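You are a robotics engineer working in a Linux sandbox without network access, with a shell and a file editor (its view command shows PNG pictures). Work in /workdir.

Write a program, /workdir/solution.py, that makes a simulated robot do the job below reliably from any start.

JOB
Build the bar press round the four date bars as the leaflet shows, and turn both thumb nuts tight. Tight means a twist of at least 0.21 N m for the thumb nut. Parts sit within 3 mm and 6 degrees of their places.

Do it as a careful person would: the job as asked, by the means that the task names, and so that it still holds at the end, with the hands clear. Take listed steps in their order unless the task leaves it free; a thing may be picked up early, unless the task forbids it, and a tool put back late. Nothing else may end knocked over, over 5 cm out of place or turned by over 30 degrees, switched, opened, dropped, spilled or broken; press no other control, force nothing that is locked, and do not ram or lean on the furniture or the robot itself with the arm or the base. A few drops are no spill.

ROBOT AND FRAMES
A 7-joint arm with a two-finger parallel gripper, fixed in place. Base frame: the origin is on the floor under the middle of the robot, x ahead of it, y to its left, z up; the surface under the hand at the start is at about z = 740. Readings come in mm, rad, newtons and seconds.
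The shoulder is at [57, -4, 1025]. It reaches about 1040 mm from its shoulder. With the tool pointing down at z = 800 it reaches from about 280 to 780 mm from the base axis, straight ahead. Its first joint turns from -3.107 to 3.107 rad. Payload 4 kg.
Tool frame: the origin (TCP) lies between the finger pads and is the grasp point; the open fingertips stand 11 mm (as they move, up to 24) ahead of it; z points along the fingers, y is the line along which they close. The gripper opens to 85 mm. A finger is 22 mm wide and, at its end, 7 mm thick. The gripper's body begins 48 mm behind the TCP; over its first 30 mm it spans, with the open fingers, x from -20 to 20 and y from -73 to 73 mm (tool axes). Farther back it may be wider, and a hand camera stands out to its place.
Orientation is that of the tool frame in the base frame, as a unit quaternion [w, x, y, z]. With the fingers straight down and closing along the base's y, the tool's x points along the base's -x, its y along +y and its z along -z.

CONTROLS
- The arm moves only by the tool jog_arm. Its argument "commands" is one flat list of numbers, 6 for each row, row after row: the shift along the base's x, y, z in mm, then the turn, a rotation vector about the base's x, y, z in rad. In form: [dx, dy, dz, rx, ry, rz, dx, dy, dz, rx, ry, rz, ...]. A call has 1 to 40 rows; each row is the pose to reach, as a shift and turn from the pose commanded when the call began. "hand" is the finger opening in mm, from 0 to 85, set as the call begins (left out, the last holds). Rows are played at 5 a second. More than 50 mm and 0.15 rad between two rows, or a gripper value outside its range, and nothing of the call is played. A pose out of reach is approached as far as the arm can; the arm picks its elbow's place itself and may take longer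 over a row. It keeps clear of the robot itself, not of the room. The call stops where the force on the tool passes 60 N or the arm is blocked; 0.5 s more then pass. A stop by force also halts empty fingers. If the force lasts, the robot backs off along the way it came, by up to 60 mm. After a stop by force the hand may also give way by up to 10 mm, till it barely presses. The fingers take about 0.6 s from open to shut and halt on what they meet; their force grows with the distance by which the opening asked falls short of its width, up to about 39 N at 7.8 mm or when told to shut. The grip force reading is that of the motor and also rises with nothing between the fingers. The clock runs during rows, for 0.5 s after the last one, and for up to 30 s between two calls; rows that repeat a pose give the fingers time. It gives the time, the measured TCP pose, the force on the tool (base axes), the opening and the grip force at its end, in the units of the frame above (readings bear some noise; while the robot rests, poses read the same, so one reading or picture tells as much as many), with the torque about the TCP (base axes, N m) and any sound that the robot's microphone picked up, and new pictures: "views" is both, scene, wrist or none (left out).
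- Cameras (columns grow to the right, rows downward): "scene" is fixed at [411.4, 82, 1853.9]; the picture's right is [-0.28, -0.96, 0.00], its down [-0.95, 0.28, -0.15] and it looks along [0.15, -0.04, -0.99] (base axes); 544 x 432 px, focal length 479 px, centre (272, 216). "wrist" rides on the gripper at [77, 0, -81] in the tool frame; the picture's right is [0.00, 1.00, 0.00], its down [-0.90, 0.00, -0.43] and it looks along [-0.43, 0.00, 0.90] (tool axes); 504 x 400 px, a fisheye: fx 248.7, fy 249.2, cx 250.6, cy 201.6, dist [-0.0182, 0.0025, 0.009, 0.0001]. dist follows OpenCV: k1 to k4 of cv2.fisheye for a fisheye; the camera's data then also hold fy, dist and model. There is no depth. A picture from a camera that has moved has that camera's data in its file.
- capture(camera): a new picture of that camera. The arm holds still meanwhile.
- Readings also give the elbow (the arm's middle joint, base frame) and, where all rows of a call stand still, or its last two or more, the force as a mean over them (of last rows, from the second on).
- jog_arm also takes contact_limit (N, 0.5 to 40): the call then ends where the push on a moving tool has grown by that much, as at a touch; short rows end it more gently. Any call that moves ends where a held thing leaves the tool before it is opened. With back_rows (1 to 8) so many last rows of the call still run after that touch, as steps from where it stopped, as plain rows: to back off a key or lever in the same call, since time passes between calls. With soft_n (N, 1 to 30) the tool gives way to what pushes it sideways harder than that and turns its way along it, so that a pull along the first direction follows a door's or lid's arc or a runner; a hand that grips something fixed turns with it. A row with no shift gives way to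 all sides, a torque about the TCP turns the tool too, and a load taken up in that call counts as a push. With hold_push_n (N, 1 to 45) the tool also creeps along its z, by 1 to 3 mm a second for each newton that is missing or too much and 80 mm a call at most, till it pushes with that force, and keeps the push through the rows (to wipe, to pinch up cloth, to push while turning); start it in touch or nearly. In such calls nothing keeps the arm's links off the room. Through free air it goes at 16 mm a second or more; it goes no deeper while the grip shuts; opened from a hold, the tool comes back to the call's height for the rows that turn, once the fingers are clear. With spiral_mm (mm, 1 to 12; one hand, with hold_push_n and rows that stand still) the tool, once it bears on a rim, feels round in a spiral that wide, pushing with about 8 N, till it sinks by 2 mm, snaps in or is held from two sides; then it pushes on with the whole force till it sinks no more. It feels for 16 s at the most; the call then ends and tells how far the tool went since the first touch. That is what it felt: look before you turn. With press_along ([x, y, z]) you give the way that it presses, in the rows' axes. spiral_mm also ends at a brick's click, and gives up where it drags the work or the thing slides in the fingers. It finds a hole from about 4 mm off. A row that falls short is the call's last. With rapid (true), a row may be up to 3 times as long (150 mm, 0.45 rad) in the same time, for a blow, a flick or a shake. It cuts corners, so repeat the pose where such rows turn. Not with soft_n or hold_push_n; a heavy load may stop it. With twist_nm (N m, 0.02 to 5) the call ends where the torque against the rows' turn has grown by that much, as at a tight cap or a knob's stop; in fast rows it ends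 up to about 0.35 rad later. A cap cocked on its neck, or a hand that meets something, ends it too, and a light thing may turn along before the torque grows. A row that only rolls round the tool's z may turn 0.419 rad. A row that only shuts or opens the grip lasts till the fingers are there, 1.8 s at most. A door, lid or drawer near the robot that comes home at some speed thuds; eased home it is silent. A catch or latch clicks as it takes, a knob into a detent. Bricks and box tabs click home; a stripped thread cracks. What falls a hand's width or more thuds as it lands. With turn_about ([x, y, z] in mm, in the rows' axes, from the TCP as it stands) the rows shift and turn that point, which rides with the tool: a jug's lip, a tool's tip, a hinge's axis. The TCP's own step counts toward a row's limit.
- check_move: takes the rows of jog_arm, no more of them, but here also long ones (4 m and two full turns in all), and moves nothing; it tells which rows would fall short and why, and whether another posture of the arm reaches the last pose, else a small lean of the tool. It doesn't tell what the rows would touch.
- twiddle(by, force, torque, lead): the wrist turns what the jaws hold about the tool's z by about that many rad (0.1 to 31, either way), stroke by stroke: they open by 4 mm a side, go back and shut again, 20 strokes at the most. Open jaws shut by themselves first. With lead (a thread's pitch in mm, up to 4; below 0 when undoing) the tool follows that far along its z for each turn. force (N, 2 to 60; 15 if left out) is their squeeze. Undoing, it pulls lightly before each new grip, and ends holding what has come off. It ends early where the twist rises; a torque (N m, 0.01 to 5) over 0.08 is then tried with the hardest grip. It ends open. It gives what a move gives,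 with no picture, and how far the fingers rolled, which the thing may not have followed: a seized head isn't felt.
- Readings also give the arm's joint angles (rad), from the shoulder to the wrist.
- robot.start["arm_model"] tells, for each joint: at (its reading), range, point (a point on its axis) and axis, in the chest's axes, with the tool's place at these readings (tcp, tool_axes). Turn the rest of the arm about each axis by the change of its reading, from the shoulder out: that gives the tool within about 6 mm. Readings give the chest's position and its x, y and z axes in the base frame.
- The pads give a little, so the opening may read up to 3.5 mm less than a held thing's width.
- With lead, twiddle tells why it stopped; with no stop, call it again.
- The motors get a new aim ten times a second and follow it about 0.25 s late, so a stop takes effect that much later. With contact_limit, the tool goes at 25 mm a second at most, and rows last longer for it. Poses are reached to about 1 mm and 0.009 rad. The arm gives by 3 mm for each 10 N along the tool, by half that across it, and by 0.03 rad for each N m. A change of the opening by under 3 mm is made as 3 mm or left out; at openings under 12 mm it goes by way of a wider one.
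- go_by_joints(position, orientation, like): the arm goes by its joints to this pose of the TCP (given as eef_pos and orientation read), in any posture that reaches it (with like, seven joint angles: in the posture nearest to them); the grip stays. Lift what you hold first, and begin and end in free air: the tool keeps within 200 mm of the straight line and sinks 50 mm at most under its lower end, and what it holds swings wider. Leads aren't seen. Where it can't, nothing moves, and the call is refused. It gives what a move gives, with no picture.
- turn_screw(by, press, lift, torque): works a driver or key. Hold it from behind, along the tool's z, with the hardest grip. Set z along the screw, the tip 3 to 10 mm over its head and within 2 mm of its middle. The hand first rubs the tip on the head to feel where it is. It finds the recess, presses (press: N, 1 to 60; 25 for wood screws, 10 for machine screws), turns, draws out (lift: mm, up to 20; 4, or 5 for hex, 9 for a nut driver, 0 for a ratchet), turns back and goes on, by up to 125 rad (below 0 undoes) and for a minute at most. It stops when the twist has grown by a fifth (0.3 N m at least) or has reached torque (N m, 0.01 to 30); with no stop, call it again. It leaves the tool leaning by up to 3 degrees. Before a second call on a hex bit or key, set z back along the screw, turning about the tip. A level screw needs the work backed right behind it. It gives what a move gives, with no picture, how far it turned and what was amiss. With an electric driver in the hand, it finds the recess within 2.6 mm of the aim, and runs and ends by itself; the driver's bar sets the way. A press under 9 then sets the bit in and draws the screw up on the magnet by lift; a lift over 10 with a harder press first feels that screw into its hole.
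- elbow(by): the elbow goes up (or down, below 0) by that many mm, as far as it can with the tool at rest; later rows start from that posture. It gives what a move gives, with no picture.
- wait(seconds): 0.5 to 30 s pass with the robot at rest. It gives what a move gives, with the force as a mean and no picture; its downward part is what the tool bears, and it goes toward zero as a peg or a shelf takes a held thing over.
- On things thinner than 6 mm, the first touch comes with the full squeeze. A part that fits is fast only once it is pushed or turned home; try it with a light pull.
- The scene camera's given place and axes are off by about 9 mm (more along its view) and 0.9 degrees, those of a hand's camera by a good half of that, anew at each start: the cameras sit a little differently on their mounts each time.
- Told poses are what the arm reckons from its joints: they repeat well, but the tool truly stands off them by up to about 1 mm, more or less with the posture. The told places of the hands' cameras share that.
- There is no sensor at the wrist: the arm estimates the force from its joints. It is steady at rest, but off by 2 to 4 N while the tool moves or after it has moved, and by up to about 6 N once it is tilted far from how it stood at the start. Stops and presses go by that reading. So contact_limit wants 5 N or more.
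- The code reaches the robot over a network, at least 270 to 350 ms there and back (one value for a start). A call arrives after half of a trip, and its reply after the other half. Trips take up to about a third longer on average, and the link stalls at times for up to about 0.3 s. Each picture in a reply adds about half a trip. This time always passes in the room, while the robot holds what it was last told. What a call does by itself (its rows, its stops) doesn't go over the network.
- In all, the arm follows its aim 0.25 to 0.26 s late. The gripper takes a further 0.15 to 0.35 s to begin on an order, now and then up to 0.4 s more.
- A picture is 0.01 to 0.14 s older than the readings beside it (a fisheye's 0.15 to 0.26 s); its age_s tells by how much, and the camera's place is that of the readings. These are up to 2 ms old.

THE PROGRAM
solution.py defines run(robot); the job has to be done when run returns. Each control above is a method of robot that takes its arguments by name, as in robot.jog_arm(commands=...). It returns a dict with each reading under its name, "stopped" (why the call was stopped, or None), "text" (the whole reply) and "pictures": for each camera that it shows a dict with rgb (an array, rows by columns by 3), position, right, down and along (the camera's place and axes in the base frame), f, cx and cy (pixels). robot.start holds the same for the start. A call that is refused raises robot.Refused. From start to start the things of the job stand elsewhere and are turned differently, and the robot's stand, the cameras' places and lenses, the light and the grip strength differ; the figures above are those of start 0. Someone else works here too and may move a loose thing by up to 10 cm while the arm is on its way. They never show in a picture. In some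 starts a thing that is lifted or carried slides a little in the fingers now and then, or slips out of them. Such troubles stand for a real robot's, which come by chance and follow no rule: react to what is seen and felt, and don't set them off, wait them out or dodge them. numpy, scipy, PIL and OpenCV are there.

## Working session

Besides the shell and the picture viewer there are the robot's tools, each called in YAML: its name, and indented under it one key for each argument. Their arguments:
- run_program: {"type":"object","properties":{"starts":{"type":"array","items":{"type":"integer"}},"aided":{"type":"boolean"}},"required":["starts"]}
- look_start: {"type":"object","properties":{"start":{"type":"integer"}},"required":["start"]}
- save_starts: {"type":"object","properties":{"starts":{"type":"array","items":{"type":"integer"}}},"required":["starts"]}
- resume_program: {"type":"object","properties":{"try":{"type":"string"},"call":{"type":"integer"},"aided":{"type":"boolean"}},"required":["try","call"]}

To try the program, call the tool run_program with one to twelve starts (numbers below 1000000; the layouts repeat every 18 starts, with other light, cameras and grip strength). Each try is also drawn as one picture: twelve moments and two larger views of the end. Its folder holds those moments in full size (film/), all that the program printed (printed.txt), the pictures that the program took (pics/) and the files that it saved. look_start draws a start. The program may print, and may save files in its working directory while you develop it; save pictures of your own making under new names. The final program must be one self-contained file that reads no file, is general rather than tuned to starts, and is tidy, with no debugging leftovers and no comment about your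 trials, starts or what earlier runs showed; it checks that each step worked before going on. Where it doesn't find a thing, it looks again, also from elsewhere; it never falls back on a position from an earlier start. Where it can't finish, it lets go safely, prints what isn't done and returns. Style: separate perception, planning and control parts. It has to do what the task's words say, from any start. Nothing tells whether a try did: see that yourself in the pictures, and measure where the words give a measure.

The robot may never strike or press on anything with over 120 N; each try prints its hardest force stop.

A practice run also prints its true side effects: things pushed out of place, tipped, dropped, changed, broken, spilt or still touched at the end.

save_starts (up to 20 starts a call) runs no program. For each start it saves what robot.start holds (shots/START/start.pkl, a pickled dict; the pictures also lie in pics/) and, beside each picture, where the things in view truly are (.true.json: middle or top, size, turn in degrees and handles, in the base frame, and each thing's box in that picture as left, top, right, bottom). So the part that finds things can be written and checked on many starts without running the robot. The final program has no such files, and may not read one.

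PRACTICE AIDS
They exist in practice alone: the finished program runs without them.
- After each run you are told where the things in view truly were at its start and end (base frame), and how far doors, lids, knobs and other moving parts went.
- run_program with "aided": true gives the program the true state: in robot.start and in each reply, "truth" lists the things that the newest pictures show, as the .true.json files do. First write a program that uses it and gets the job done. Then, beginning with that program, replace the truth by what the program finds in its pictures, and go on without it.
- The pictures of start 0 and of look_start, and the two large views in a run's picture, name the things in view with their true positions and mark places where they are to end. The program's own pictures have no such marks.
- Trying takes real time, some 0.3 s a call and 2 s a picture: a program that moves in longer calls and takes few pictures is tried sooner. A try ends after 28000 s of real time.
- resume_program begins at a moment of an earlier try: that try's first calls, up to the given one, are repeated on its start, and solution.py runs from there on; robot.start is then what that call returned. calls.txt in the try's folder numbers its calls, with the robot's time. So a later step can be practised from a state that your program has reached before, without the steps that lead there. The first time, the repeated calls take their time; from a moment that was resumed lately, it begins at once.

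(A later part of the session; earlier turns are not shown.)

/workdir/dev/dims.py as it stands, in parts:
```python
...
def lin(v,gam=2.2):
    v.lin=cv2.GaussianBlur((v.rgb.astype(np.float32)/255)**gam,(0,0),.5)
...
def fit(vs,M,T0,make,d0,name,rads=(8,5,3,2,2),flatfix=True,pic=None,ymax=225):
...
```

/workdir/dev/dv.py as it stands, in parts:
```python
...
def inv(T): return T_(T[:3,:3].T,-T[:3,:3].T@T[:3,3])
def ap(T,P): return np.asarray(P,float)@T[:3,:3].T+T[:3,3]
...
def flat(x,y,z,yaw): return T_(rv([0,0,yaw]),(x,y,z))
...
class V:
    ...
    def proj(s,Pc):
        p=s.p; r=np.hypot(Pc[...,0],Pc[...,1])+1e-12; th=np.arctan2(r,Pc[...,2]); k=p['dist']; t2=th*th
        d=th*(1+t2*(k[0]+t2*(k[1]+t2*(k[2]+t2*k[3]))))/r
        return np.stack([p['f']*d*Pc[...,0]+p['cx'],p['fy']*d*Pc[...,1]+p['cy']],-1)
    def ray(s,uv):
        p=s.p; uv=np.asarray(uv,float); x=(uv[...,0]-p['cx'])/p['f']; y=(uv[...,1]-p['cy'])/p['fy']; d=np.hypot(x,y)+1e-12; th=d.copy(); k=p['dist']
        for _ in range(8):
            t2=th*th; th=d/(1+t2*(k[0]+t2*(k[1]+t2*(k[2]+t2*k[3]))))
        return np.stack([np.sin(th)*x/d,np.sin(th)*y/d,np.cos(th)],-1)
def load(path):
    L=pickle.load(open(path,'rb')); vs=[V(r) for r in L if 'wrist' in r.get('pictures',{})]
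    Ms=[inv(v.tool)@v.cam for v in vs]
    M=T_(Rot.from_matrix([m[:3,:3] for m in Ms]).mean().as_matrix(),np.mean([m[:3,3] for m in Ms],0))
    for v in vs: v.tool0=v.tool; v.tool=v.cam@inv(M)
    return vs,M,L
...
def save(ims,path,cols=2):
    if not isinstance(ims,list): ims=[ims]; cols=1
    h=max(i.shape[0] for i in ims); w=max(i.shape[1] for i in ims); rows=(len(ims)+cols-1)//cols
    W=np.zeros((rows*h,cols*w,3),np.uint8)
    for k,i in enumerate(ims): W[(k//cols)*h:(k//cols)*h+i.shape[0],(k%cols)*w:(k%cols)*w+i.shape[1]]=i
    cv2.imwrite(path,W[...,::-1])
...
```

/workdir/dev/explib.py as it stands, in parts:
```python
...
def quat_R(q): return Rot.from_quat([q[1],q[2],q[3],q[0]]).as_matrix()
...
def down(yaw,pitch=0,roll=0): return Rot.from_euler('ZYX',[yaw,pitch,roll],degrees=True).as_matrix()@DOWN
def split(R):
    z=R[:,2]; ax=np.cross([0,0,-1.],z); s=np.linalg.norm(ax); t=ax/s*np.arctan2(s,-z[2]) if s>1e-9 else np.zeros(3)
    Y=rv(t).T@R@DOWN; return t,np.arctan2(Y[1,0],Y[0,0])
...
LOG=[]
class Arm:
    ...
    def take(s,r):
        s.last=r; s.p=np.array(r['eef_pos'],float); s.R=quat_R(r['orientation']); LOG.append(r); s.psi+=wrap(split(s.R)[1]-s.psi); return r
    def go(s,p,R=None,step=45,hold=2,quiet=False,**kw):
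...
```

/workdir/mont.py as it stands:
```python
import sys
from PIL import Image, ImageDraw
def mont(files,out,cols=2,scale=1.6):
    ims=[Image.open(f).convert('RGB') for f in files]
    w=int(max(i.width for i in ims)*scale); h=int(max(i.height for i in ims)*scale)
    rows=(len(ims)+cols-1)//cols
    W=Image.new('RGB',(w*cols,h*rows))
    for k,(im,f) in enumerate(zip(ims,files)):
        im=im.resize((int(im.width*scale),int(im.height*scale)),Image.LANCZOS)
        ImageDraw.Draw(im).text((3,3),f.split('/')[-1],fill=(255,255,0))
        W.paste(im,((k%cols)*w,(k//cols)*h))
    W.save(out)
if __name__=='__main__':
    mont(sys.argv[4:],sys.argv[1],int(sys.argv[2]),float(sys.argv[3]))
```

View /workdir/tmp/a.png

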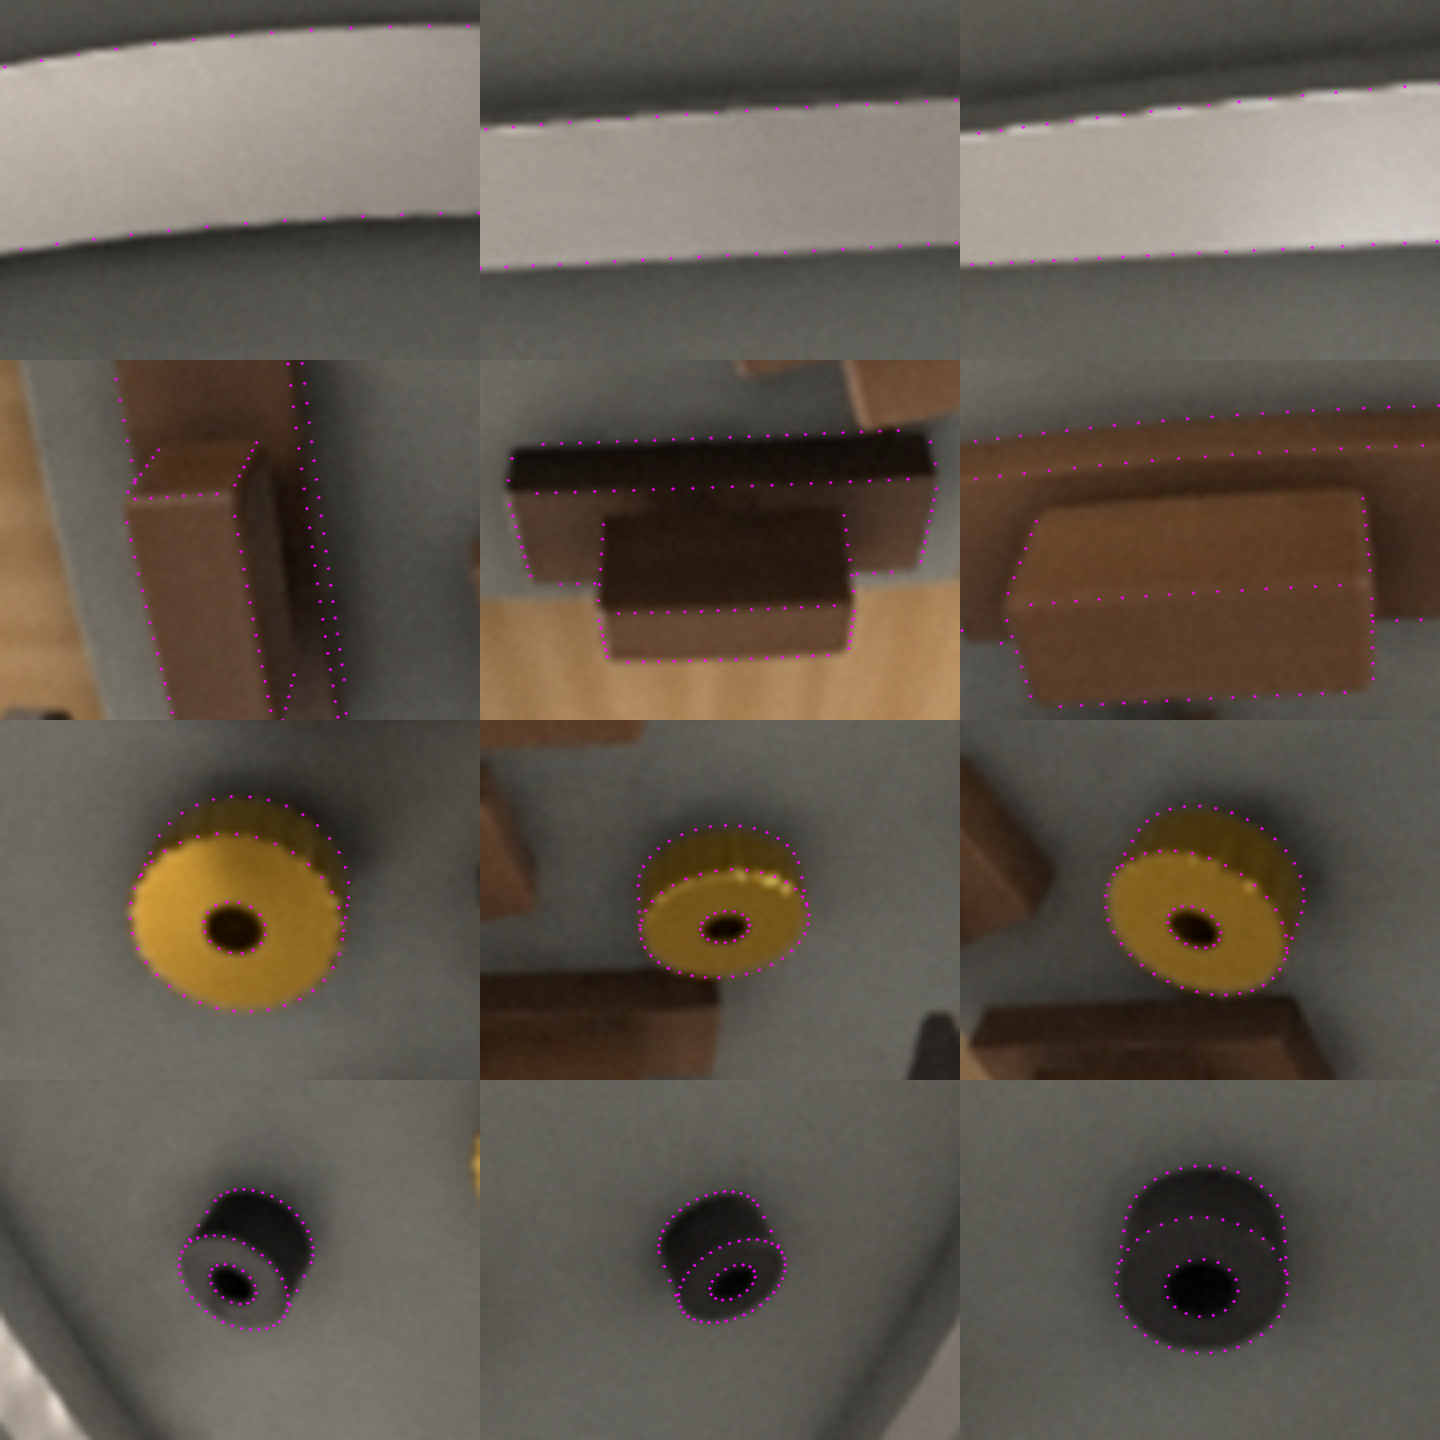

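```bash
cd /workdir; cat >> dev/explib.py <<'EOF'
def say(r,tag=''):
    t=[l for l in r['text'].split('\n') if not l.startswith(('time_s','eef_pos','orientation','force','mean force','torque','finger_','joint','elbow','chest'))]
    R=quat_R(r['orientation']); tl,y=split(R)
    print(tag,r['time_s'],r['eef_pos'],np.round(tl*1000,1)[:2],round(np.degrees(y),2),'F',r.get('mean force',r['force']),'T',r['torque'],'gap',r['finger_gap'],r['finger_force'],r['stopped'],t)
def rel(a,d,rot=(0,0,0),n=1,hold=0,tag='',**kw):
    rows=[[float(x)*k/n for x in list(d)+list(rot)] for k in range(1,n+1)]; rows+=[rows[-1]]*hold
    r=a.take(a.r.jog_arm(commands=[x for r in rows for x in r],**kw)); say(r,tag); return r
def grip(a,w,**kw): return rel(a,(0,0,0),hand=w,tag='grip',hold=kw.pop('hold',0),**kw)
EOF
cat > dev/e2.py <<'EOF'
def run(robot):
    a=Arm(robot)
    a.go((a.p[0],a.p[1],950))
    a.go((600,60,900),down(150))
    for k in range(8): rel(a,(0,0,-5))
    for k in range(8): rel(a,(0.4,0,0))
    for k in range(8): rel(a,(-0.4,0,0))
    for k in range(6): rel(a,(0,0.4,0))
    for k in range(6): rel(a,(0,-0.4,0))
    for k in range(6): rel(a,(0,0,0),(0,0,.003))
    for k in range(6): rel(a,(0,0,0),(0,0,-.003))
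    a.go((620,60,790),down(150))
    for w in (0,30,60,85):
        grip(a,w); rel(a,(0,0,-50),n=2,contact_limit=6,tag='touch'); rel(a,(0,0,0),hold=2); 
        for k in range(3): rel(a,(0,0,.7),hold=0)
        a.go((620,60,780),down(150))
    a.go((620,60,900)); a.go((638.1,370.6,900),down(270),hand=34)
    a.go((638.1,370.6,830),down(270),views='wrist')
    a.go((638.1,370.6,783),down(270),views='wrist')
    grip(a,0,views='wrist')
    a.go((638.1,370.6,900),down(270),views='wrist')
    th=np.radians(-54.4); c,s=np.cos(th),np.sin(th)
    # grooves face tool -y ... wall frame +y = base -x at yaw 90
    P=np.array([471.1,87.8])+48*np.array([s,-c])
    a.go((P[0],P[1],900),down(180-54.4),views='wrist')
    a.go((P[0],P[1],806),down(180-54.4),views='wrist')
    rel(a,(0,0,-26),n=6,contact_limit=8,views='wrist')
    rel(a,(0,0,0),hold=2)
    print(a.last['truth'][:3])
    pickle.dump(LOG,open('log.pkl','wb'))
EOF
cat dev/explib.py dev/e2.py > solution.py
```

```text
(no output)
```

run_program:
  starts: [3]
  aided: true

```text
start 3: the program ran to its end; ended at 128 s after 90 calls; force stops 0; side effects: press wall is still touched; picture: runs/006_start3/film.png
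truly, at the start (base frame, mm): press base middle [471.0, 87.0, 791.0], turned -54.0 degrees; grooved wall middle [598.0, 350.0, 762.0], turned -94.0 degrees; grooved wall middle [638.0, 370.0, 762.0], turned 90.0 degrees; parting plate middle [508.0, 458.0, 764.0], turned -90.0 degrees; parting plate middle [508.0, 414.0, 764.0], turned -90.0 degrees; parting plate middle [508.0, 370.0, 764.0], turned -90.0 degrees; parting plate middle [508.0, 326.0, 764.0], turned -90.0 degrees; parting plate middle [508.0, 282.0, 764.0], turned -90.0 degrees; date bar middle [406.0, 436.0, 758.0], turned 97.0 degrees; pressing block middle [394.0, -164.0, 765.0], turned -86.0 degrees; date bar middle [437.0, 517.0, 750.0], turned 89.0 degrees; pressing block middle [361.0, -230.0, 765.0], turned 108.0 degrees; date bar middle [395.0, 342.0, 758.0], turned -90.0 degrees; pressing block middle [402.0, -280.0, 765.0], turned -86.0 degrees; date bar middle [395.0, 286.0, 758.0], turned -90.0 degrees; pressing block middle [406.0, -338.0, 765.0], turned -86.0 degrees
truly, at the end (base frame, mm): press base middle [471.0, 87.0, 791.0], turned -54.0 degrees; grooved wall middle [598.0, 350.0, 762.0], turned -94.0 degrees; grooved wall middle [432.0, 59.0, 765.0], turned -54.0 degrees; parting plate middle [508.0, 458.0, 764.0], turned -90.0 degrees; parting plate middle [508.0, 414.0, 764.0], turned -90.0 degrees; parting plate middle [508.0, 370.0, 764.0], turned -90.0 degrees; parting plate middle [508.0, 326.0, 764.0], turned -90.0 degrees; parting plate middle [508.0, 282.0, 764.0], turned -90.0 degrees; date bar middle [406.0, 436.0, 758.0], turned 97.0 degrees; pressing block middle [394.0, -164.0, 765.0], turned -86.0 degrees; pressing block middle [361.0, -230.0, 765.0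], turned 108.0 degrees; date bar middle [395.0, 342.0, 758.0], turned -90.0 degrees; pressing block middle [402.0, -280.0, 765.0], turned -86.0 degrees; date bar middle [395.0, 286.0, 758.0], turned -90.0 degrees; pressing block middle [406.0, -338.0, 765.0], turned -86.0 degrees; press bridge middle [585.0, -238.0, 755.0], turned -86.0 degrees
61.8] [-1.9  0.5] 149.98 F [-0.1, -0.1, 0.5] T [-0.16, 0.01, -0.1] gap 84.9 0.5 None []
 100.5 [619.5, 59.9, 762.8] [-1.9  0.5] 149.98 F [-0.5, -0.4, 0.0] T [-0.11, 0.01, -0.09] gap 84.9 0.1 None []
 101.5 [619.7, 60.0, 763.9] [-2.4 -1.4] 149.98 F [-0.2, -0.4, -0.3] T [-0.11, 0.1, -0.01] gap 84.9 0.1 None []
go [620.  60. 780.] err [ 0.4 -0.1  0.4] [-2.4 -1.4 -0.3] None [0.393, 0.925, 0.534, 1.41, -0.522, 0.949, -0.25] [0.4, 1.5, -0.3] 84.9 0.0
go [620.  60. 900.] err [ 0.5 -0.1 -0.2] [0. 0. 0.] None [0.41, 0.766, 0.585, 1.297, -0.421, 1.201, -0.328] [-0.2, 1.2, -1.0] 84.9 0.0
go [638.1 370.6 900. ] err [-0.7 -0.2 -0.5] [0.  2.8 0. ] None [0.592, 1.087, 0.106, 0.518, -0.096, 1.543, 1.031] [0.1, 0.8, 0.3] 34.5 0.1
go [638.1 370.6 830. ] err [ 0.2  0.5 -0.1] [-5.7 -5.7  0. ] None [0.616, 1.126, 0.155, 0.66, -0.134, 1.363, 1.049] [0.3, 0.5, -0.4] 34.5 0.0
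go [638.1 370.6 783. ] err [-0.2 -0.1 -0.1] [ 1.4 -1.4  0. ] None [0.611, 1.166, 0.141, 0.723, -0.136, 1.258, 1.058] [0.2, 0.3, -0.5] 34.5 0.1
grip 114.3 [637.9, 370.4, 783.2] [2.8 0. ] -90.0 F [0.0, 0.08, -0.37] T [-0.04, 0.02, -0.29] gap 15.9 41.3 None []
go [638.1 370.6 900. ] err [0.1 0.4 0.5] [1.4 1.4 0. ] None [0.599, 1.087, 0.134, 0.517, -0.12, 1.543, 1.04] [-0.1, 0.2, -1.0] 15.9 41.5
go [432.1  59.9 900. ] err [-0.17  0.24 -0.2 ] [ 5.3 -2.7  5.2] None [0.75, 0.419, 0.805, 1.983, -0.391, 0.895, -0.684] [-0.6, 1.0, -0.6] 15.9 42.1
go [432.1  59.9 806. ] err [ 0.13  0.04 -0.6 ] [ 3.6  2.6 -3.8] None [0.604, 0.604, 0.632, 2.08, -0.599, 0.646, -0.515] [0.5, 0.9, -0.3] 15.9 41.7
 126.1 [432.6, 59.4, 786.0] [-4.5  0.1] 125.38 F [0.2, 0.7, 0.3] T [-0.12, 0.14, -0.14] gap 15.9 41.7 stopped in row 6: the force on the tool changed by as much as was asked; the commanded pose now lies on the row's line, as far along as the tool got ["stopped in row 6: the force on the tool changed by as much as was asked; the commanded pose now lies on the row's line, as far along as the tool got"]
 127.7 [432.7, 59.4, 786.0] [-4.5  0.1] 125.38 F [-0.05, 0.74, 0.64] T [-0.12, 0.12, -0.1] gap 15.9 42.0 None []
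[{'name': 'press base', 'centre': [471.0, 87.0, 791.0], 'size': [250.0, 125.0, 102.0], 'yaw': -54.0, 'tilt': 0, 'foot_top_z': [740.0, 842.0]}, {'name': 'grooved wall', 'centre': [598.0, 350.0, 762.0], 'size': [190.0, 16.0, 28.0], 'yaw': -94.0, 'tilt': 0, 'foot_top_z': [748.0, 776.0]}, {'name': 'grooved wall', 'centre': [432.0, 59.0, 765.0], 'size': [190.0, 16.0, 28.0], 'yaw': -55.0, 'tilt': 0, 'foot_top_z': [751.0, 779.0]}]
```

```bash
cd /workdir; d=$(ls -d runs/*/ | tail -1); echo $d; cut -c1-260 $d/printed.txt | sed -e 's/ None \[\]//' | awk 'NR<=52{print $1,$2,$3,$4,$5,$6,$7,$8,$9} NR>52'; tail -3 $d/calls.txt
```

```text
runs/006_start3/
go [441. 259.1 950. ] err [-0.1 -0.2 0.
go [600. 60. 900.] err [0. 0.6 0.3] [-1.
10.3 [600.1, 60.5, 895.6] [-1. -3.9] 150.34 F [-1.8,
11.4 [599.2, 60.0, 890.0] [-1. -3.9] 150.34 F [-0.1,
12.5 [599.9, 59.9, 885.2] [-1. -3.9] 150.34 F [0.3,
13.5 [599.4, 60.0, 880.2] [-1. -3.9] 150.34 F [-0.6,
14.6 [599.6, 60.2, 875.4] [-1. -3.9] 150.34 F [-0.5,
15.7 [600.3, 60.4, 870.5] [-1. -3.9] 150.34 F [0.4,
16.7 [599.7, 60.6, 864.7] [-1. -3.9] 150.34 F [0.0,
17.8 [599.5, 60.1, 860.1] [-1. -3.9] 150.34 F [0.3,
18.8 [599.6, 60.4, 860.1] [-1. -3.9] 150.34 F [0.3,
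19.9 [600.5, 60.9, 860.4] [-1. -3.9] 150.34 F [-0.5,
20.9 [600.6, 60.9, 860.5] [-1. -3.9] 150.34 F [-0.5,
22.0 [600.7, 59.9, 860.3] [-1. -3.9] 150.34 F [0.1,
23.0 [601.9, 60.6, 860.2] [-1. -3.9] 150.34 F [-0.5,
24.1 [601.9, 60.6, 860.3] [-1. -3.9] 150.34 F [-0.6,
25.3 [602.9, 61.2, 860.4] [-1. -3.9] 150.34 F [-0.8,
26.4 [602.5, 60.9, 860.5] [-1. -3.9] 150.34 F [-0.9,
27.4 [602.4, 60.9, 860.4] [-1. -3.9] 150.34 F [-0.8,
28.5 [602.4, 60.9, 860.4] [-1. -3.9] 150.34 F [-0.8,
29.5 [601.2, 60.4, 860.2] [-1. -3.9] 150.34 F [-0.4,
30.6 [601.2, 60.4, 860.2] [-1. -3.9] 150.34 F [-0.4,
31.7 [601.2, 60.4, 860.2] [-1. -3.9] 150.34 F [-0.4,
32.9 [600.6, 59.9, 860.2] [-1. -3.9] 150.34 F [-0.3,
34.0 [599.9, 61.0, 860.5] [-1. -3.9] 150.34 F [0.1,
35.1 [600.0, 61.0, 860.6] [-1. -3.9] 150.34 F [0.0,
36.1 [600.0, 61.0, 860.6] [-1. -3.9] 150.34 F [0.0,
37.2 [600.0, 60.9, 860.6] [-1. -3.9] 150.34 F [0.1,
38.2 [599.7, 61.7, 860.7] [-1. -3.9] 150.34 F [-0.1,
39.3 [599.7, 61.7, 860.7] [-1. -3.9] 150.34 F [-0.1,
40.4 [599.7, 61.7, 860.7] [-1. -3.9] 150.34 F [-0.2,
41.5 [599.2, 62.8, 860.6] [-1. -3.9] 150.34 F [-0.2,
42.5 [599.2, 62.8, 860.6] [-1. -3.9] 150.34 F [-0.3,
43.6 [599.7, 61.9, 860.4] [-1. -3.9] 150.34 F [-0.6,
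44.7 [599.7, 61.9, 860.4] [-1. -3.9] 150.34 F [-0.6,
45.8 [599.7, 61.9, 860.4] [-1. -3.9] 150.34 F [-0.6,
46.8 [600.1, 61.0, 860.4] [-1. -3.9] 150.34 F [0.0,
47.9 [600.0, 61.0, 860.4] [-1. -3.9] 150.34 F [0.0,
48.9 [600.1, 61.0, 860.4] [-1. -3.9] 150.34 F [0.0,
50.0 [600.1, 61.0, 860.4] [-1. -3.9] 150.34 F [0.0,
51.0 [599.6, 60.7, 860.6] [-1.5 -5.8] 150.82 F [0.7,
52.1 [599.6, 60.7, 860.3] [-1. -3.9] 150.82 F [0.3,
53.2 [599.6, 60.8, 860.4] [-1. -3.9] 150.82 F [0.4,
54.2 [599.6, 60.6, 860.4] [-1. -3.9] 151.29 F [0.6,
55.2 [599.7, 60.8, 860.5] [-1. -3.9] 151.29 F [0.6,
56.3 [599.6, 60.9, 860.4] [-1. -3.9] 150.82 F [0.6,
57.3 [599.6, 60.8, 860.4] [-1. -3.9] 150.82 F [0.6,
58.4 [599.6, 60.8, 860.4] [-1. -3.9] 150.82 F [0.6,
59.5 [599.6, 60.8, 860.4] [-1. -3.9] 150.34 F [0.0,
60.5 [599.6, 60.8, 860.4] [-1. -3.9] 150.34 F [0.0,
go [620. 60. 790.] err [-0.4 -0.6 -0.4] [-3.9
grip 64.7 [619.6, 59.4, 789.9] [-3.9 1. ] 149.73
touch 67.1 [619.8, 59.6, 764.0] [-3.9  1. ] 149.73 F [0.2, 1.1, 0.8] T [-0.45, 0.13, -0.18] gap 0.0 34.2 stopped in row 2: the force on the tool changed by as much as was asked; the commanded pose now lies on the row's line, as far along as the tool got ["stop
 68.6 [619.9, 59.7, 764.0] [-3.9  1. ] 149.73 F [0.27, 1.2, 0.26] T [-0.46, 0.13, -0.19] gap 0.0 33.5
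 69.7 [619.9, 59.6, 764.0] [-3.9  1. ] 149.73 F [0.3, 1.2, 0.2] T [-0.44, 0.13, -0.19] gap 0.0 33.3
 70.7 [619.8, 59.4, 764.9] [-3.9  1. ] 149.73 F [0.5, 1.0, 0.1] T [-0.33, 0.18, -0.15] gap 0.0 33.8
 71.8 [619.9, 59.3, 766.0] [-3.9  1. ] 149.73 F [0.9, 0.5, -1.1] T [-0.28, 0.15, -0.23] gap 0.0 34.1
go [620.  60. 780.] err [ 0.   0.  -0.3] [10.2 -0.7  3.6] None [0.394, 0.925, 0.545, 1.417, -0.545, 0.949, -0.225] [0.4, 0.8, -0.3] 0.0 33.4
grip 74.9 [620.1, 60.2, 779.9] [10.2 -0.6] 150.2 F [0.44, 0.83, -0.31] T [-0.29, 0.09, -0.16] gap 30.0 0.1
touch 76.8 [620.2, 60.4, 763.7] [ 8.2 -0.1] 150.2 F [-1.0, 0.6, 1.2] T [-0.26, -0.13, -0.05] gap 30.0 0.5 stopped in row 1: the force on the tool changed by as much as was asked; the commanded pose now lies on the row's line, as far along as the tool got ["sto
 78.3 [620.3, 60.5, 763.7] [ 8.2 -0.1] 150.2 F [-0.84, 0.61, 0.68] T [-0.22, -0.14, -0.05] gap 30.0 0.1
 79.3 [620.2, 60.3, 764.7] [10.2 -0.6] 150.2 F [-0.4, 0.3, -0.3] T [-0.08, -0.07, -0.09] gap 30.0 0.0
 80.4 [620.2, 60.3, 764.7] [10.2 -0.6] 150.2 F [-0.4, 0.3, -0.4] T [-0.09, -0.06, -0.09] gap 30.0 0.1
 81.5 [620.1, 60.6, 765.8] [10.2 -0.6] 150.2 F [-0.5, 1.4, 0.5] T [-0.27, -0.1, -0.08] gap 30.0 0.0
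go [620.  60. 780.] err [-0.2 -0.4  0.1] [-3.9  1.  -4.7] None [0.401, 0.929, 0.55, 1.41, -0.534, 0.955, -0.248] [0.4, 0.3, -0.4] 30.0 0.1
grip 84.5 [619.8, 59.6, 779.9] [-3.9  1. ] 149.73 F [0.4, 0.38, -0.42] T [-0.15, 0.1, -0.1] gap 60.0 0.1
touch 86.7 [620.6, 59.5, 758.9] [-3.9  1. ] 149.73 F [-0.5, 1.5, 1.6] T [-0.22, -0.03, -0.19] gap 60.0 0.1 stopped in row 2: the force on the tool changed by as much as was asked; the commanded pose now lies on the row's line, as far along as the tool got ["st
 88.1 [620.8, 59.7, 758.9] [-3.9  1. ] 149.73 F [0.14, 1.29, 0.98] T [-0.23, -0.01, -0.2] gap 60.0 0.1
 89.2 [620.2, 59.7, 759.2] [-3.9  1. ] 149.73 F [-0.2, 2.1, -0.4] T [-0.33, -0.06, -0.16] gap 60.0 0.0
 90.2 [620.1, 59.7, 760.2] [-3.9  1. ] 149.73 F [0.2, 1.1, -0.5] T [-0.23, 0.09, -0.13] gap 60.0 0.1
 91.6 [620.1, 59.6, 761.1] [-3.9  1. ] 149.73 F [0.5, 0.7, 1.1] T [-0.12, 0.08, -0.14] gap 60.0 0.1
go [620.  60. 780.] err [-0.4  0.  -0.6] [-2.4 -1.4 -0.3] None [0.396, 0.927, 0.539, 1.414, -0.527, 0.948, -0.246] [0.3, 0.5, 0.0] 60.0 0.1
grip 94.8 [619.6, 60.0, 779.4] [-2.4 -1.4] 149.98 F [0.26, 0.53, -0.01] T [-0.13, 0.02, -0.2] gap 84.9 0.1
touch 96.9 [620.2, 60.4, 761.7] [-3.9  1. ] 149.98 F [-0.4, -0.2, 0.7] T [-0.18, 0.02, -0.12] gap 84.9 0.4 stopped in row 2: the force on the tool changed by as much as was asked; the commanded pose now lies on the row's line, as far along as the tool got ["st
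 98.3 [620.3, 60.4, 761.8] [-1.9  0.5] 149.98 F [-0.17, -0.18, 0.44] T [-0.18, 0.02, -0.11] gap 84.9 0.2
 99.4 [620.3, 60.4, 761.8] [-1.9  0.5] 149.98 F [-0.1, -0.1, 0.5] T [-0.16, 0.01, -0.1] gap 84.9 0.5
 100.5 [619.5, 59.9, 762.8] [-1.9  0.5] 149.98 F [-0.5, -0.4, 0.0] T [-0.11, 0.01, -0.09] gap 84.9 0.1
 101.5 [619.7, 60.0, 763.9] [-2.4 -1.4] 149.98 F [-0.2, -0.4, -0.3] T [-0.11, 0.1, -0.01] gap 84.9 0.1
go [620.  60. 780.] err [ 0.4 -0.1  0.4] [-2.4 -1.4 -0.3] None [0.393, 0.925, 0.534, 1.41, -0.522, 0.949, -0.25] [0.4, 1.5, -0.3] 84.9 0.0
go [620.  60. 900.] err [ 0.5 -0.1 -0.2] [0. 0. 0.] None [0.41, 0.766, 0.585, 1.297, -0.421, 1.201, -0.328] [-0.2, 1.2, -1.0] 84.9 0.0
go [638.1 370.6 900. ] err [-0.7 -0.2 -0.5] [0.  2.8 0. ] None [0.592, 1.087, 0.106, 0.518, -0.096, 1.543, 1.031] [0.1, 0.8, 0.3] 34.5 0.1
go [638.1 370.6 830. ] err [ 0.2  0.5 -0.1] [-5.7 -5.7  0. ] None [0.616, 1.126, 0.155, 0.66, -0.134, 1.363, 1.049] [0.3, 0.5, -0.4] 34.5 0.0
go [638.1 370.6 783. ] err [-0.2 -0.1 -0.1] [ 1.4 -1.4  0. ] None [0.611, 1.166, 0.141, 0.723, -0.136, 1.258, 1.058] [0.2, 0.3, -0.5] 34.5 0.1
grip 114.3 [637.9, 370.4, 783.2] [2.8 0. ] -90.0 F [0.0, 0.08, -0.37] T [-0.04, 0.02, -0.29] gap 15.9 41.3
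go [638.1 370.6 900. ] err [0.1 0.4 0.5] [1.4 1.4 0. ] None [0.599, 1.087, 0.134, 0.517, -0.12, 1.543, 1.04] [-0.1, 0.2, -1.0] 15.9 41.5
go [432.1  59.9 900. ] err [-0.17  0.24 -0.2 ] [ 5.3 -2.7  5.2] None [0.75, 0.419, 0.805, 1.983, -0.391, 0.895, -0.684] [-0.6, 1.0, -0.6] 15.9 42.1
go [432.1  59.9 806. ] err [ 0.13  0.04 -0.6 ] [ 3.6  2.6 -3.8] None [0.604, 0.604, 0.632, 2.08, -0.599, 0.646, -0.515] [0.5, 0.9, -0.3] 15.9 41.7
 126.1 [432.6, 59.4, 786.0] [-4.5  0.1] 125.38 F [0.2, 0.7, 0.3] T [-0.12, 0.14, -0.14] gap 15.9 41.7 stopped in row 6: the force on the tool changed by as much as was asked; the commanded pose now lies on the row's line, as far along as the tool got ["stopped
 127.7 [432.7, 59.4, 786.0] [-4.5  0.1] 125.38 F [-0.05, 0.74, 0.64] T [-0.12, 0.12, -0.1] gap 15.9 42.0
[{'name': 'press base', 'centre': [471.0, 87.0, 791.0], 'size': [250.0, 125.0, 102.0], 'yaw': -54.0, 'tilt': 0, 'foot_top_z': [740.0, 842.0]}, {'name': 'grooved wall', 'centre': [598.0, 350.0, 762.0], 'size': [190.0, 16.0, 28.0], 'yaw': -94.0, 'tilt': 0, 'foot
88 123.7 s jog_arm
89 126.1 s jog_arm
90 127.7 s jog_arm
```

```bash
cd /workdir; python3 mont.py tmp/a.png 3 1.25 $(ls runs/006_start3/pics/*wrist.png | tail -7 | grep -v XX | sed -n '1p;2p;4,7p')
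```

```text
(no output)
```

View /workdir/tmp/a.png

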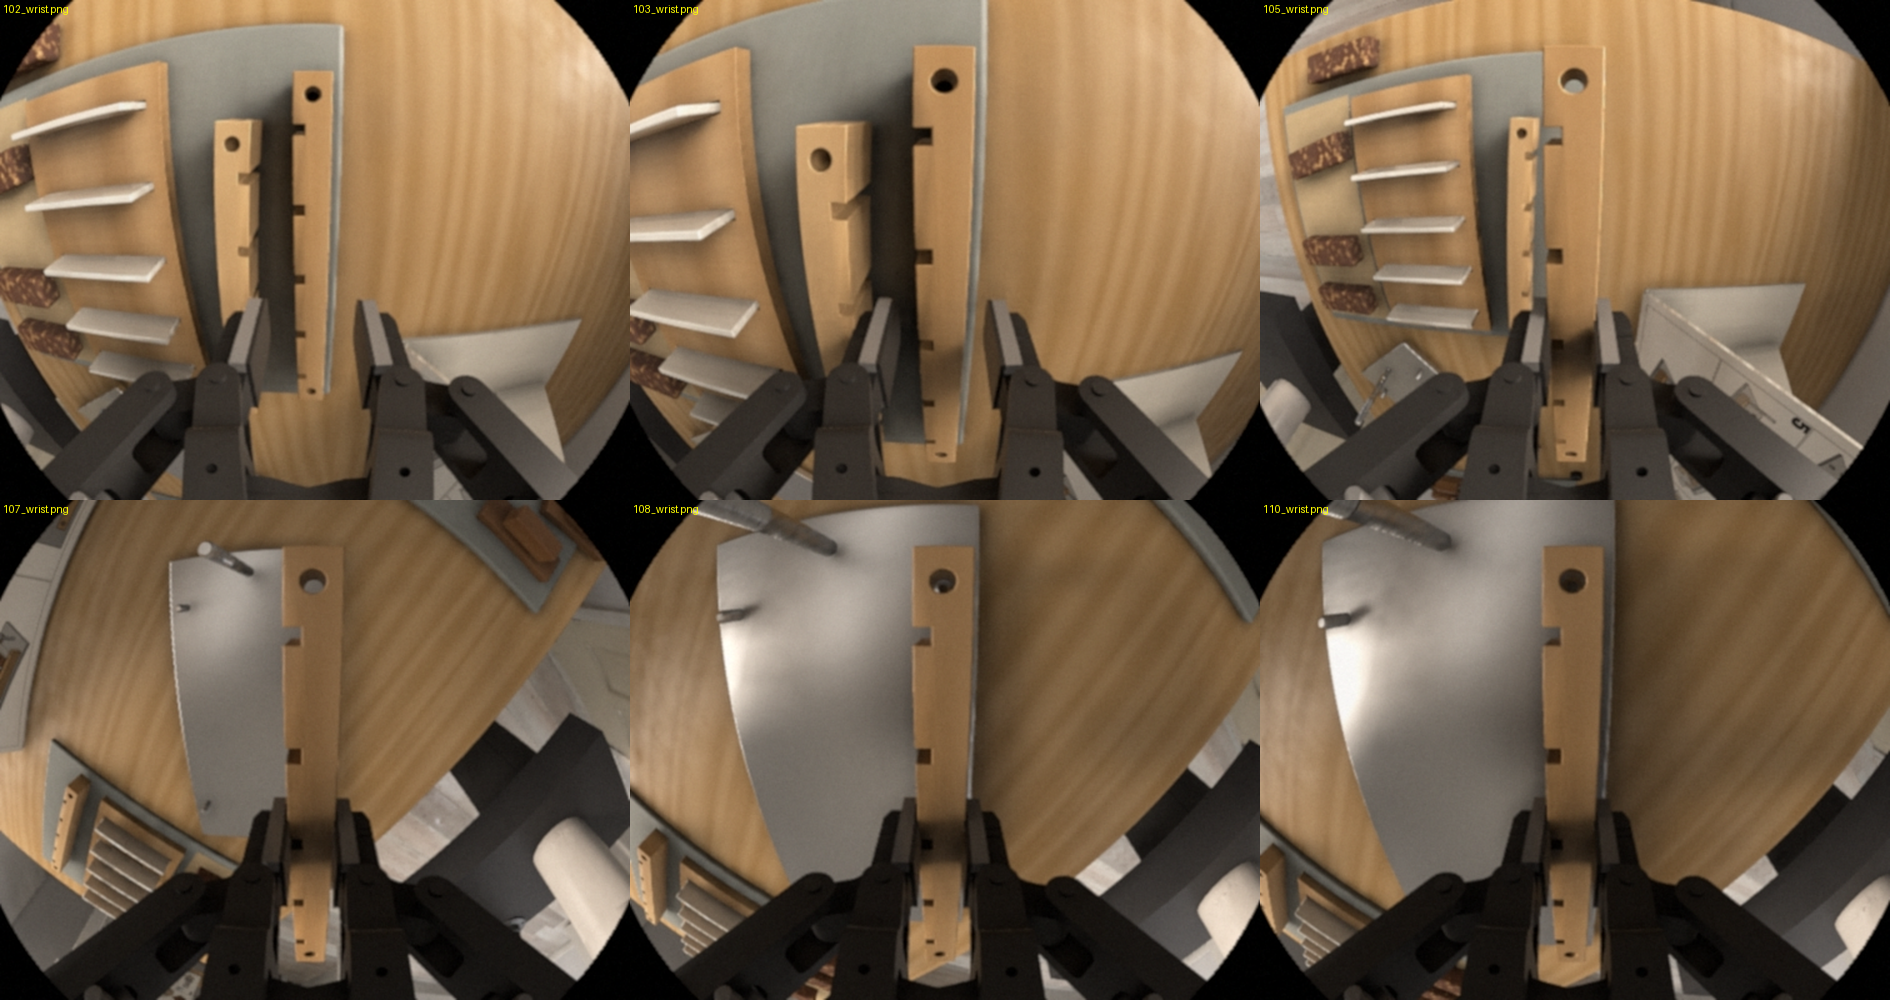

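```bash
cd /workdir/dev; cat > c7.py <<'EOF'
from dims import *
vs,M,L=load('../runs/005_start3/log.pkl')
for v in vs: v.tool=v.tool0; lin(v)
M2,B=pickle.load(open('cal3.pkl','rb')); pic=[]
pk=lambda *i:[vs[k] for k in i]
fit(pk(18,19,20,21,22,23,27),M2,flat(598,350,748,np.radians(-94)),wall,dict(L=190,W=16,H=28,hx=85,hd=6.6,p=35,gw=5,gd=5),'wall',rads=(4,3,2,2))
for y in (458,370,282): fit(pk(21,25,26,27,28),M2,flat(508,y,748,0),box,dict(L=88,W=4,H=32),'plate',rads=(3,2,2))
fit(pk(25,28,29,17),M2,flat(395,286,748,0),box,dict(L=75,W=27,H=20),'bar',rads=(3,2,2))
def at(i,uv,z):
    v=vs[i]; T=v.tool@M2; d=T[:3,:3]@v.ray(np.array(uv)); return T[:3,3]+d*(z-T[2,3])/d[2]
p=at(34,((1715-1362)/.9,(521-360)/.9),759); print(p)
fit(pk(35,36,34,40,41,38),M2,flat(p[0],p[1],748,0),disc,dict(D=31,H=11,d=9),'nut',flatfix=False)
p=at(39,(107/.9,(1164-1080)/.9),753); print(p)
fit(pk(39,37,14,15,44),M2,flat(p[0],p[1],740,0),disc,dict(D=22,H=13,d=9),'spacer')
for uv in [(1437,505),(1705,503)]: print(at(18,((uv[0]-1362)/.9,(uv[1]-360)/.9),748))
for uv in [(75+0,137+0),(336,131)]: print('rack',at(27,(uv[0]/.9,uv[1]/.9),758))
EOF
python3 c7.py
```

```text
wall [598.4  350.76 748.  ] [-94.22   0.    -0.  ] {'L': 189.8, 'W': 15.79, 'H': 27.72, 'hx': 85.11, 'hd': 6.82, 'p': 35.04, 'gw': 5.31, 'gd': 5.06} med 0.17
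plate [508.47 458.69 748.  ] [-0.05  0.   -0.  ] {'L': 87.73, 'W': 3.61, 'H': 31.71} med 0.15
plate [508.34 370.71 748.  ] [-0.05  0.   -0.  ] {'L': 87.58, 'W': 3.56, 'H': 31.72} med 0.21
plate [508.37 282.65 748.  ] [ 0.1  0.  -0. ] {'L': 87.33, 'W': 3.76, 'H': 31.59} med 0.18
bar [395.56 287.06 748.  ] [-0.33  0.   -0.  ] {'L': 72.71, 'W': 26.56, 'H': 21.38} med 0.44
[ 521.96366768 -349.95149382  759.        ]
nut [ 522.58 -349.05  752.91] [36.65 -0.7  -1.72] {'D': 30.14, 'H': 10.57, 'd': 8.76} med 0.26
[646.84697368 -89.45401809 753.        ]
spacer [647.27 -86.9  740.  ] [-1.41  0.   -0.  ] {'D': 21.85, 'H': 12.66, 'd': 9.18} med 0.13
[652.39309694 493.37764491 748.        ]
[655.38828505 248.9694256  748.        ]
rack [559.47733894 474.10283443 758.        ]
rack [563.03504878 266.89197567 758.        ]
```

```bash
cd /workdir/dev; cat > c8.py <<'EOF'
from dims import *
vs,M,L=load('../runs/005_start3/log.pkl')
for v in vs: v.tool=v.tool0; lin(v)
M2,B=pickle.load(open('cal3.pkl','rb')); pic=[]
pk=lambda *i:[vs[k] for k in i]
for z in (748,753):
  fit(pk(31,32,33,30,35,36,40,41),M2,flat(436,-231,z,0),disc,dict(D=30,H=11,d=8),'nut',flatfix=False,pic=pic)
  fit(pk(31,32,33,30,34,35,36,40,41),M2,flat(503,-209,z,0),disc,dict(D=22,H=13,d=9),'spacer',flatfix=False)
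def crop(i,p,r=28):
    v=vs[i]; c=v.proj(ap(inv(v.tool@M2),p)).astype(int); c=np.clip(c,r,[504-r,400-r]); im=(255*(v.rgb/255.)**.6).astype(np.uint8)
    return cv2.resize(im[c[1]-r:c[1]+r,c[0]-r:c[0]+r],None,fx=6,fy=6,interpolation=cv2.INTER_CUBIC)
save([crop(i,(435,-229,755)) for i in (32,35,37,40,12)]+[crop(i,(522,-349,755)) for i in (33,39,30,36,38)],'../tmp/a.png',5)
EOF
python3 c8.py
```

```text
nut [ 436.59 -230.39  752.88] [-9.39 -0.1  -1.14] {'D': 29.98, 'H': 10.42, 'd': 8.71} med 0.26
spacer [ 503.15 -208.74  748.15] [15.42  0.47 -1.33] {'D': 22.04, 'H': 12.6, 'd': 9.36} med 0.18
nut [ 436.65 -230.38  752.89] [-9.16 -0.24 -1.08] {'D': 29.81, 'H': 10.4, 'd': 8.63} med 0.26
spacer [ 503.16 -208.73  748.14] [ 1.84  0.39 -1.22] {'D': 22.16, 'H': 12.6, 'd': 9.4} med 0.19
```

View /workdir/tmp/a.png

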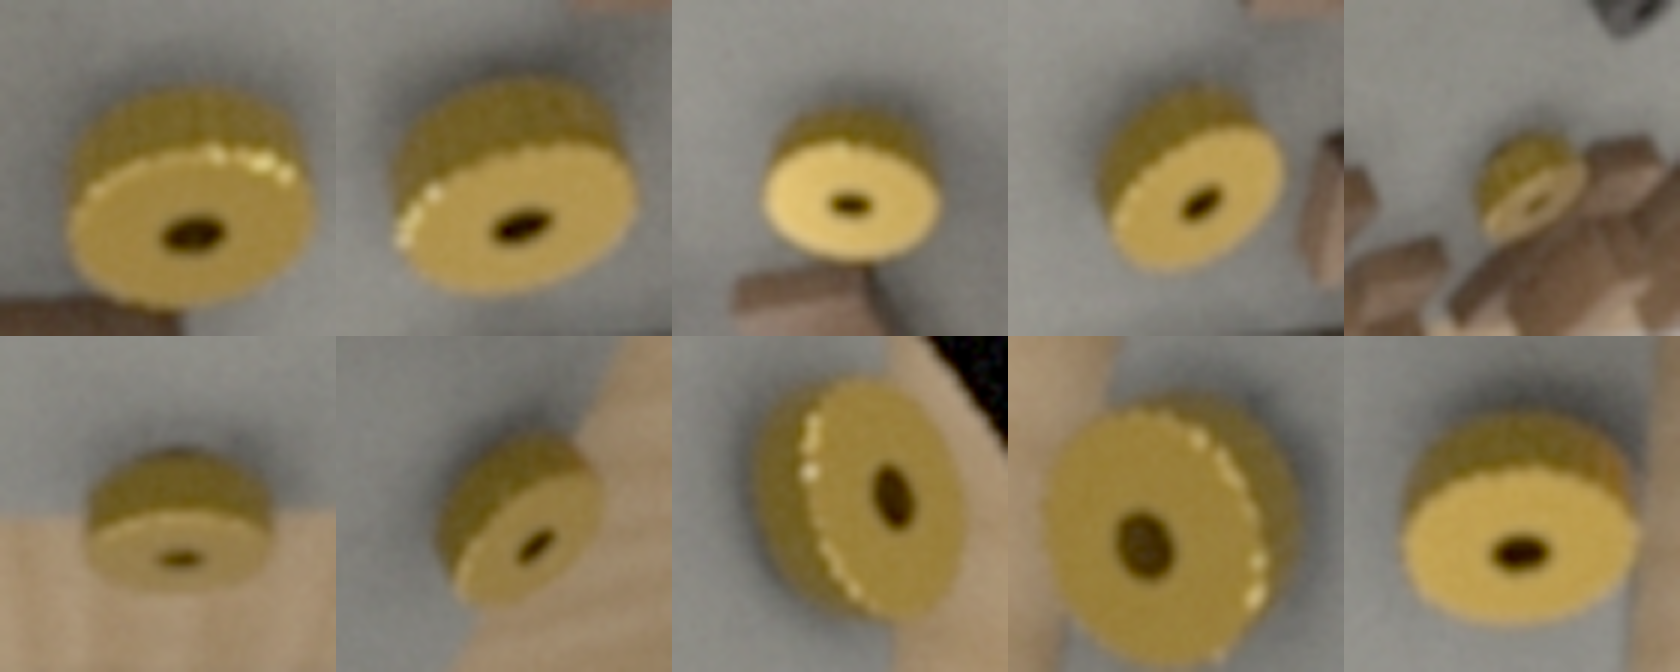

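```bash
cd /workdir; cat > dev/e3.py <<'EOF'
TH=-54.4; c,s=np.cos(np.radians(TH)),np.sin(np.radians(TH))
def B(x,y,z): return np.array([471.1+c*x-s*y,87.85+s*x+c*y,z])
def show(a,name):
    print('   ',[(t['name'],t['centre'],t['yaw'],t['tilt'],t['size']) for t in a.last['truth'] if name in t['name']])
def pick(a,p,yaw,w,shut=0):
    a.go((a.p[0],a.p[1],900),quiet=True); a.go((p[0],p[1],900),down(yaw),hand=w,quiet=True); a.go((p[0],p[1],p[2]+50),down(yaw),views='wrist',quiet=True); a.go(p,down(yaw))
    grip(a,shut,hold=2,views='wrist'); a.go((p[0],p[1],900),quiet=True)
def run(robot):
    a=Arm(robot)
    # wall tolerance
    for dx,dy,dyaw in ((1,0,0),(1.7,0,0),(0,1.2,0),(0,2,0),(0,0,1),(0,0,0)):
        a.go((a.p[0],a.p[1],802),quiet=True); a.go(B(dx,-48+dy,802),down(180+TH+dyaw))
        rel(a,(0,0,-20),n=6,contact_limit=8,tag=f'wall {dx} {dy} {dyaw}')
    grip(a,30,hold=1,views='wrist'); show(a,'wall')
    pick(a,(598.4,350.8,783),-94.2,34)
    a.go(B(0,48,900),down(180+TH),quiet=True); a.go(B(0,48,802),down(180+TH),views='wrist')
    rel(a,(0,0,-20),n=6,contact_limit=8,tag='wall2'); grip(a,30,hold=1,views='wrist'); show(a,'wall')
    for k,(y,x,off,e) in enumerate(((458.7,0,0,(0,0)),(414.7,35,0,(1,0)),(370.7,-35,0,(0,1)),(326.7,70,26,(0,0)),(282.7,-70,26,(0,0)))):
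        pick(a,(508.4+off,y,790),180,20)
        a.go(B(x,-off,900),down(TH-90),quiet=True); a.go(B(x+e[0],-off+e[1],826),down(TH-90),views='wrist')
        r=rel(a,(0,0,-38),n=10,contact_limit=6,tag=f'plate {e}')
        if a.p[2]>796:
            r=rel(a,(0,0,0),hold=5,hold_push_n=8,spiral_mm=3,tag='spiral')
        grip(a,16,hold=1,views='wrist'); show(a,'plate')
    a.go((a.p[0],a.p[1],900),views='both')
    a.go((395.5,287,900),down(180),hand=45); a.go((395.5,287,784),down(180))
    for w in (30,27,24): grip(a,w,hold=2)
    a.go((395.5,287,900),views='wrist')
    a.go(B(17.5,0,900),down(TH-90)); a.go(B(17.5,0,825),down(TH-90),views='wrist')
    rel(a,(0,0,-25),n=6,contact_limit=6,tag='bar'); rel(a,(0,0,1)); grip(a,34,hold=2,views='wrist'); show(a,'date')
    a.go((a.p[0],a.p[1],900),views='both'); show(a,'date')
    pickle.dump(LOG,open('log.pkl','wb'))
EOF
cat dev/explib.py dev/e3.py > solution.py
cat > pr.sh <<'EOF'
#!/bin/bash
d=${1:-$(ls -d /workdir/runs/*/ | tail -1)}; echo $d
sed -e 's/ None \[\]//' -e 's/the force on the tool changed by as much as was asked; the commanded pose now lies on the row.s line, as far along as the tool got/CONTACT/g' $d/printed.txt | cut -c1-${W:-420}; tail -1 $d/calls.txt
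EOF
chmod +x pr.sh
```

```text
(no output)
```

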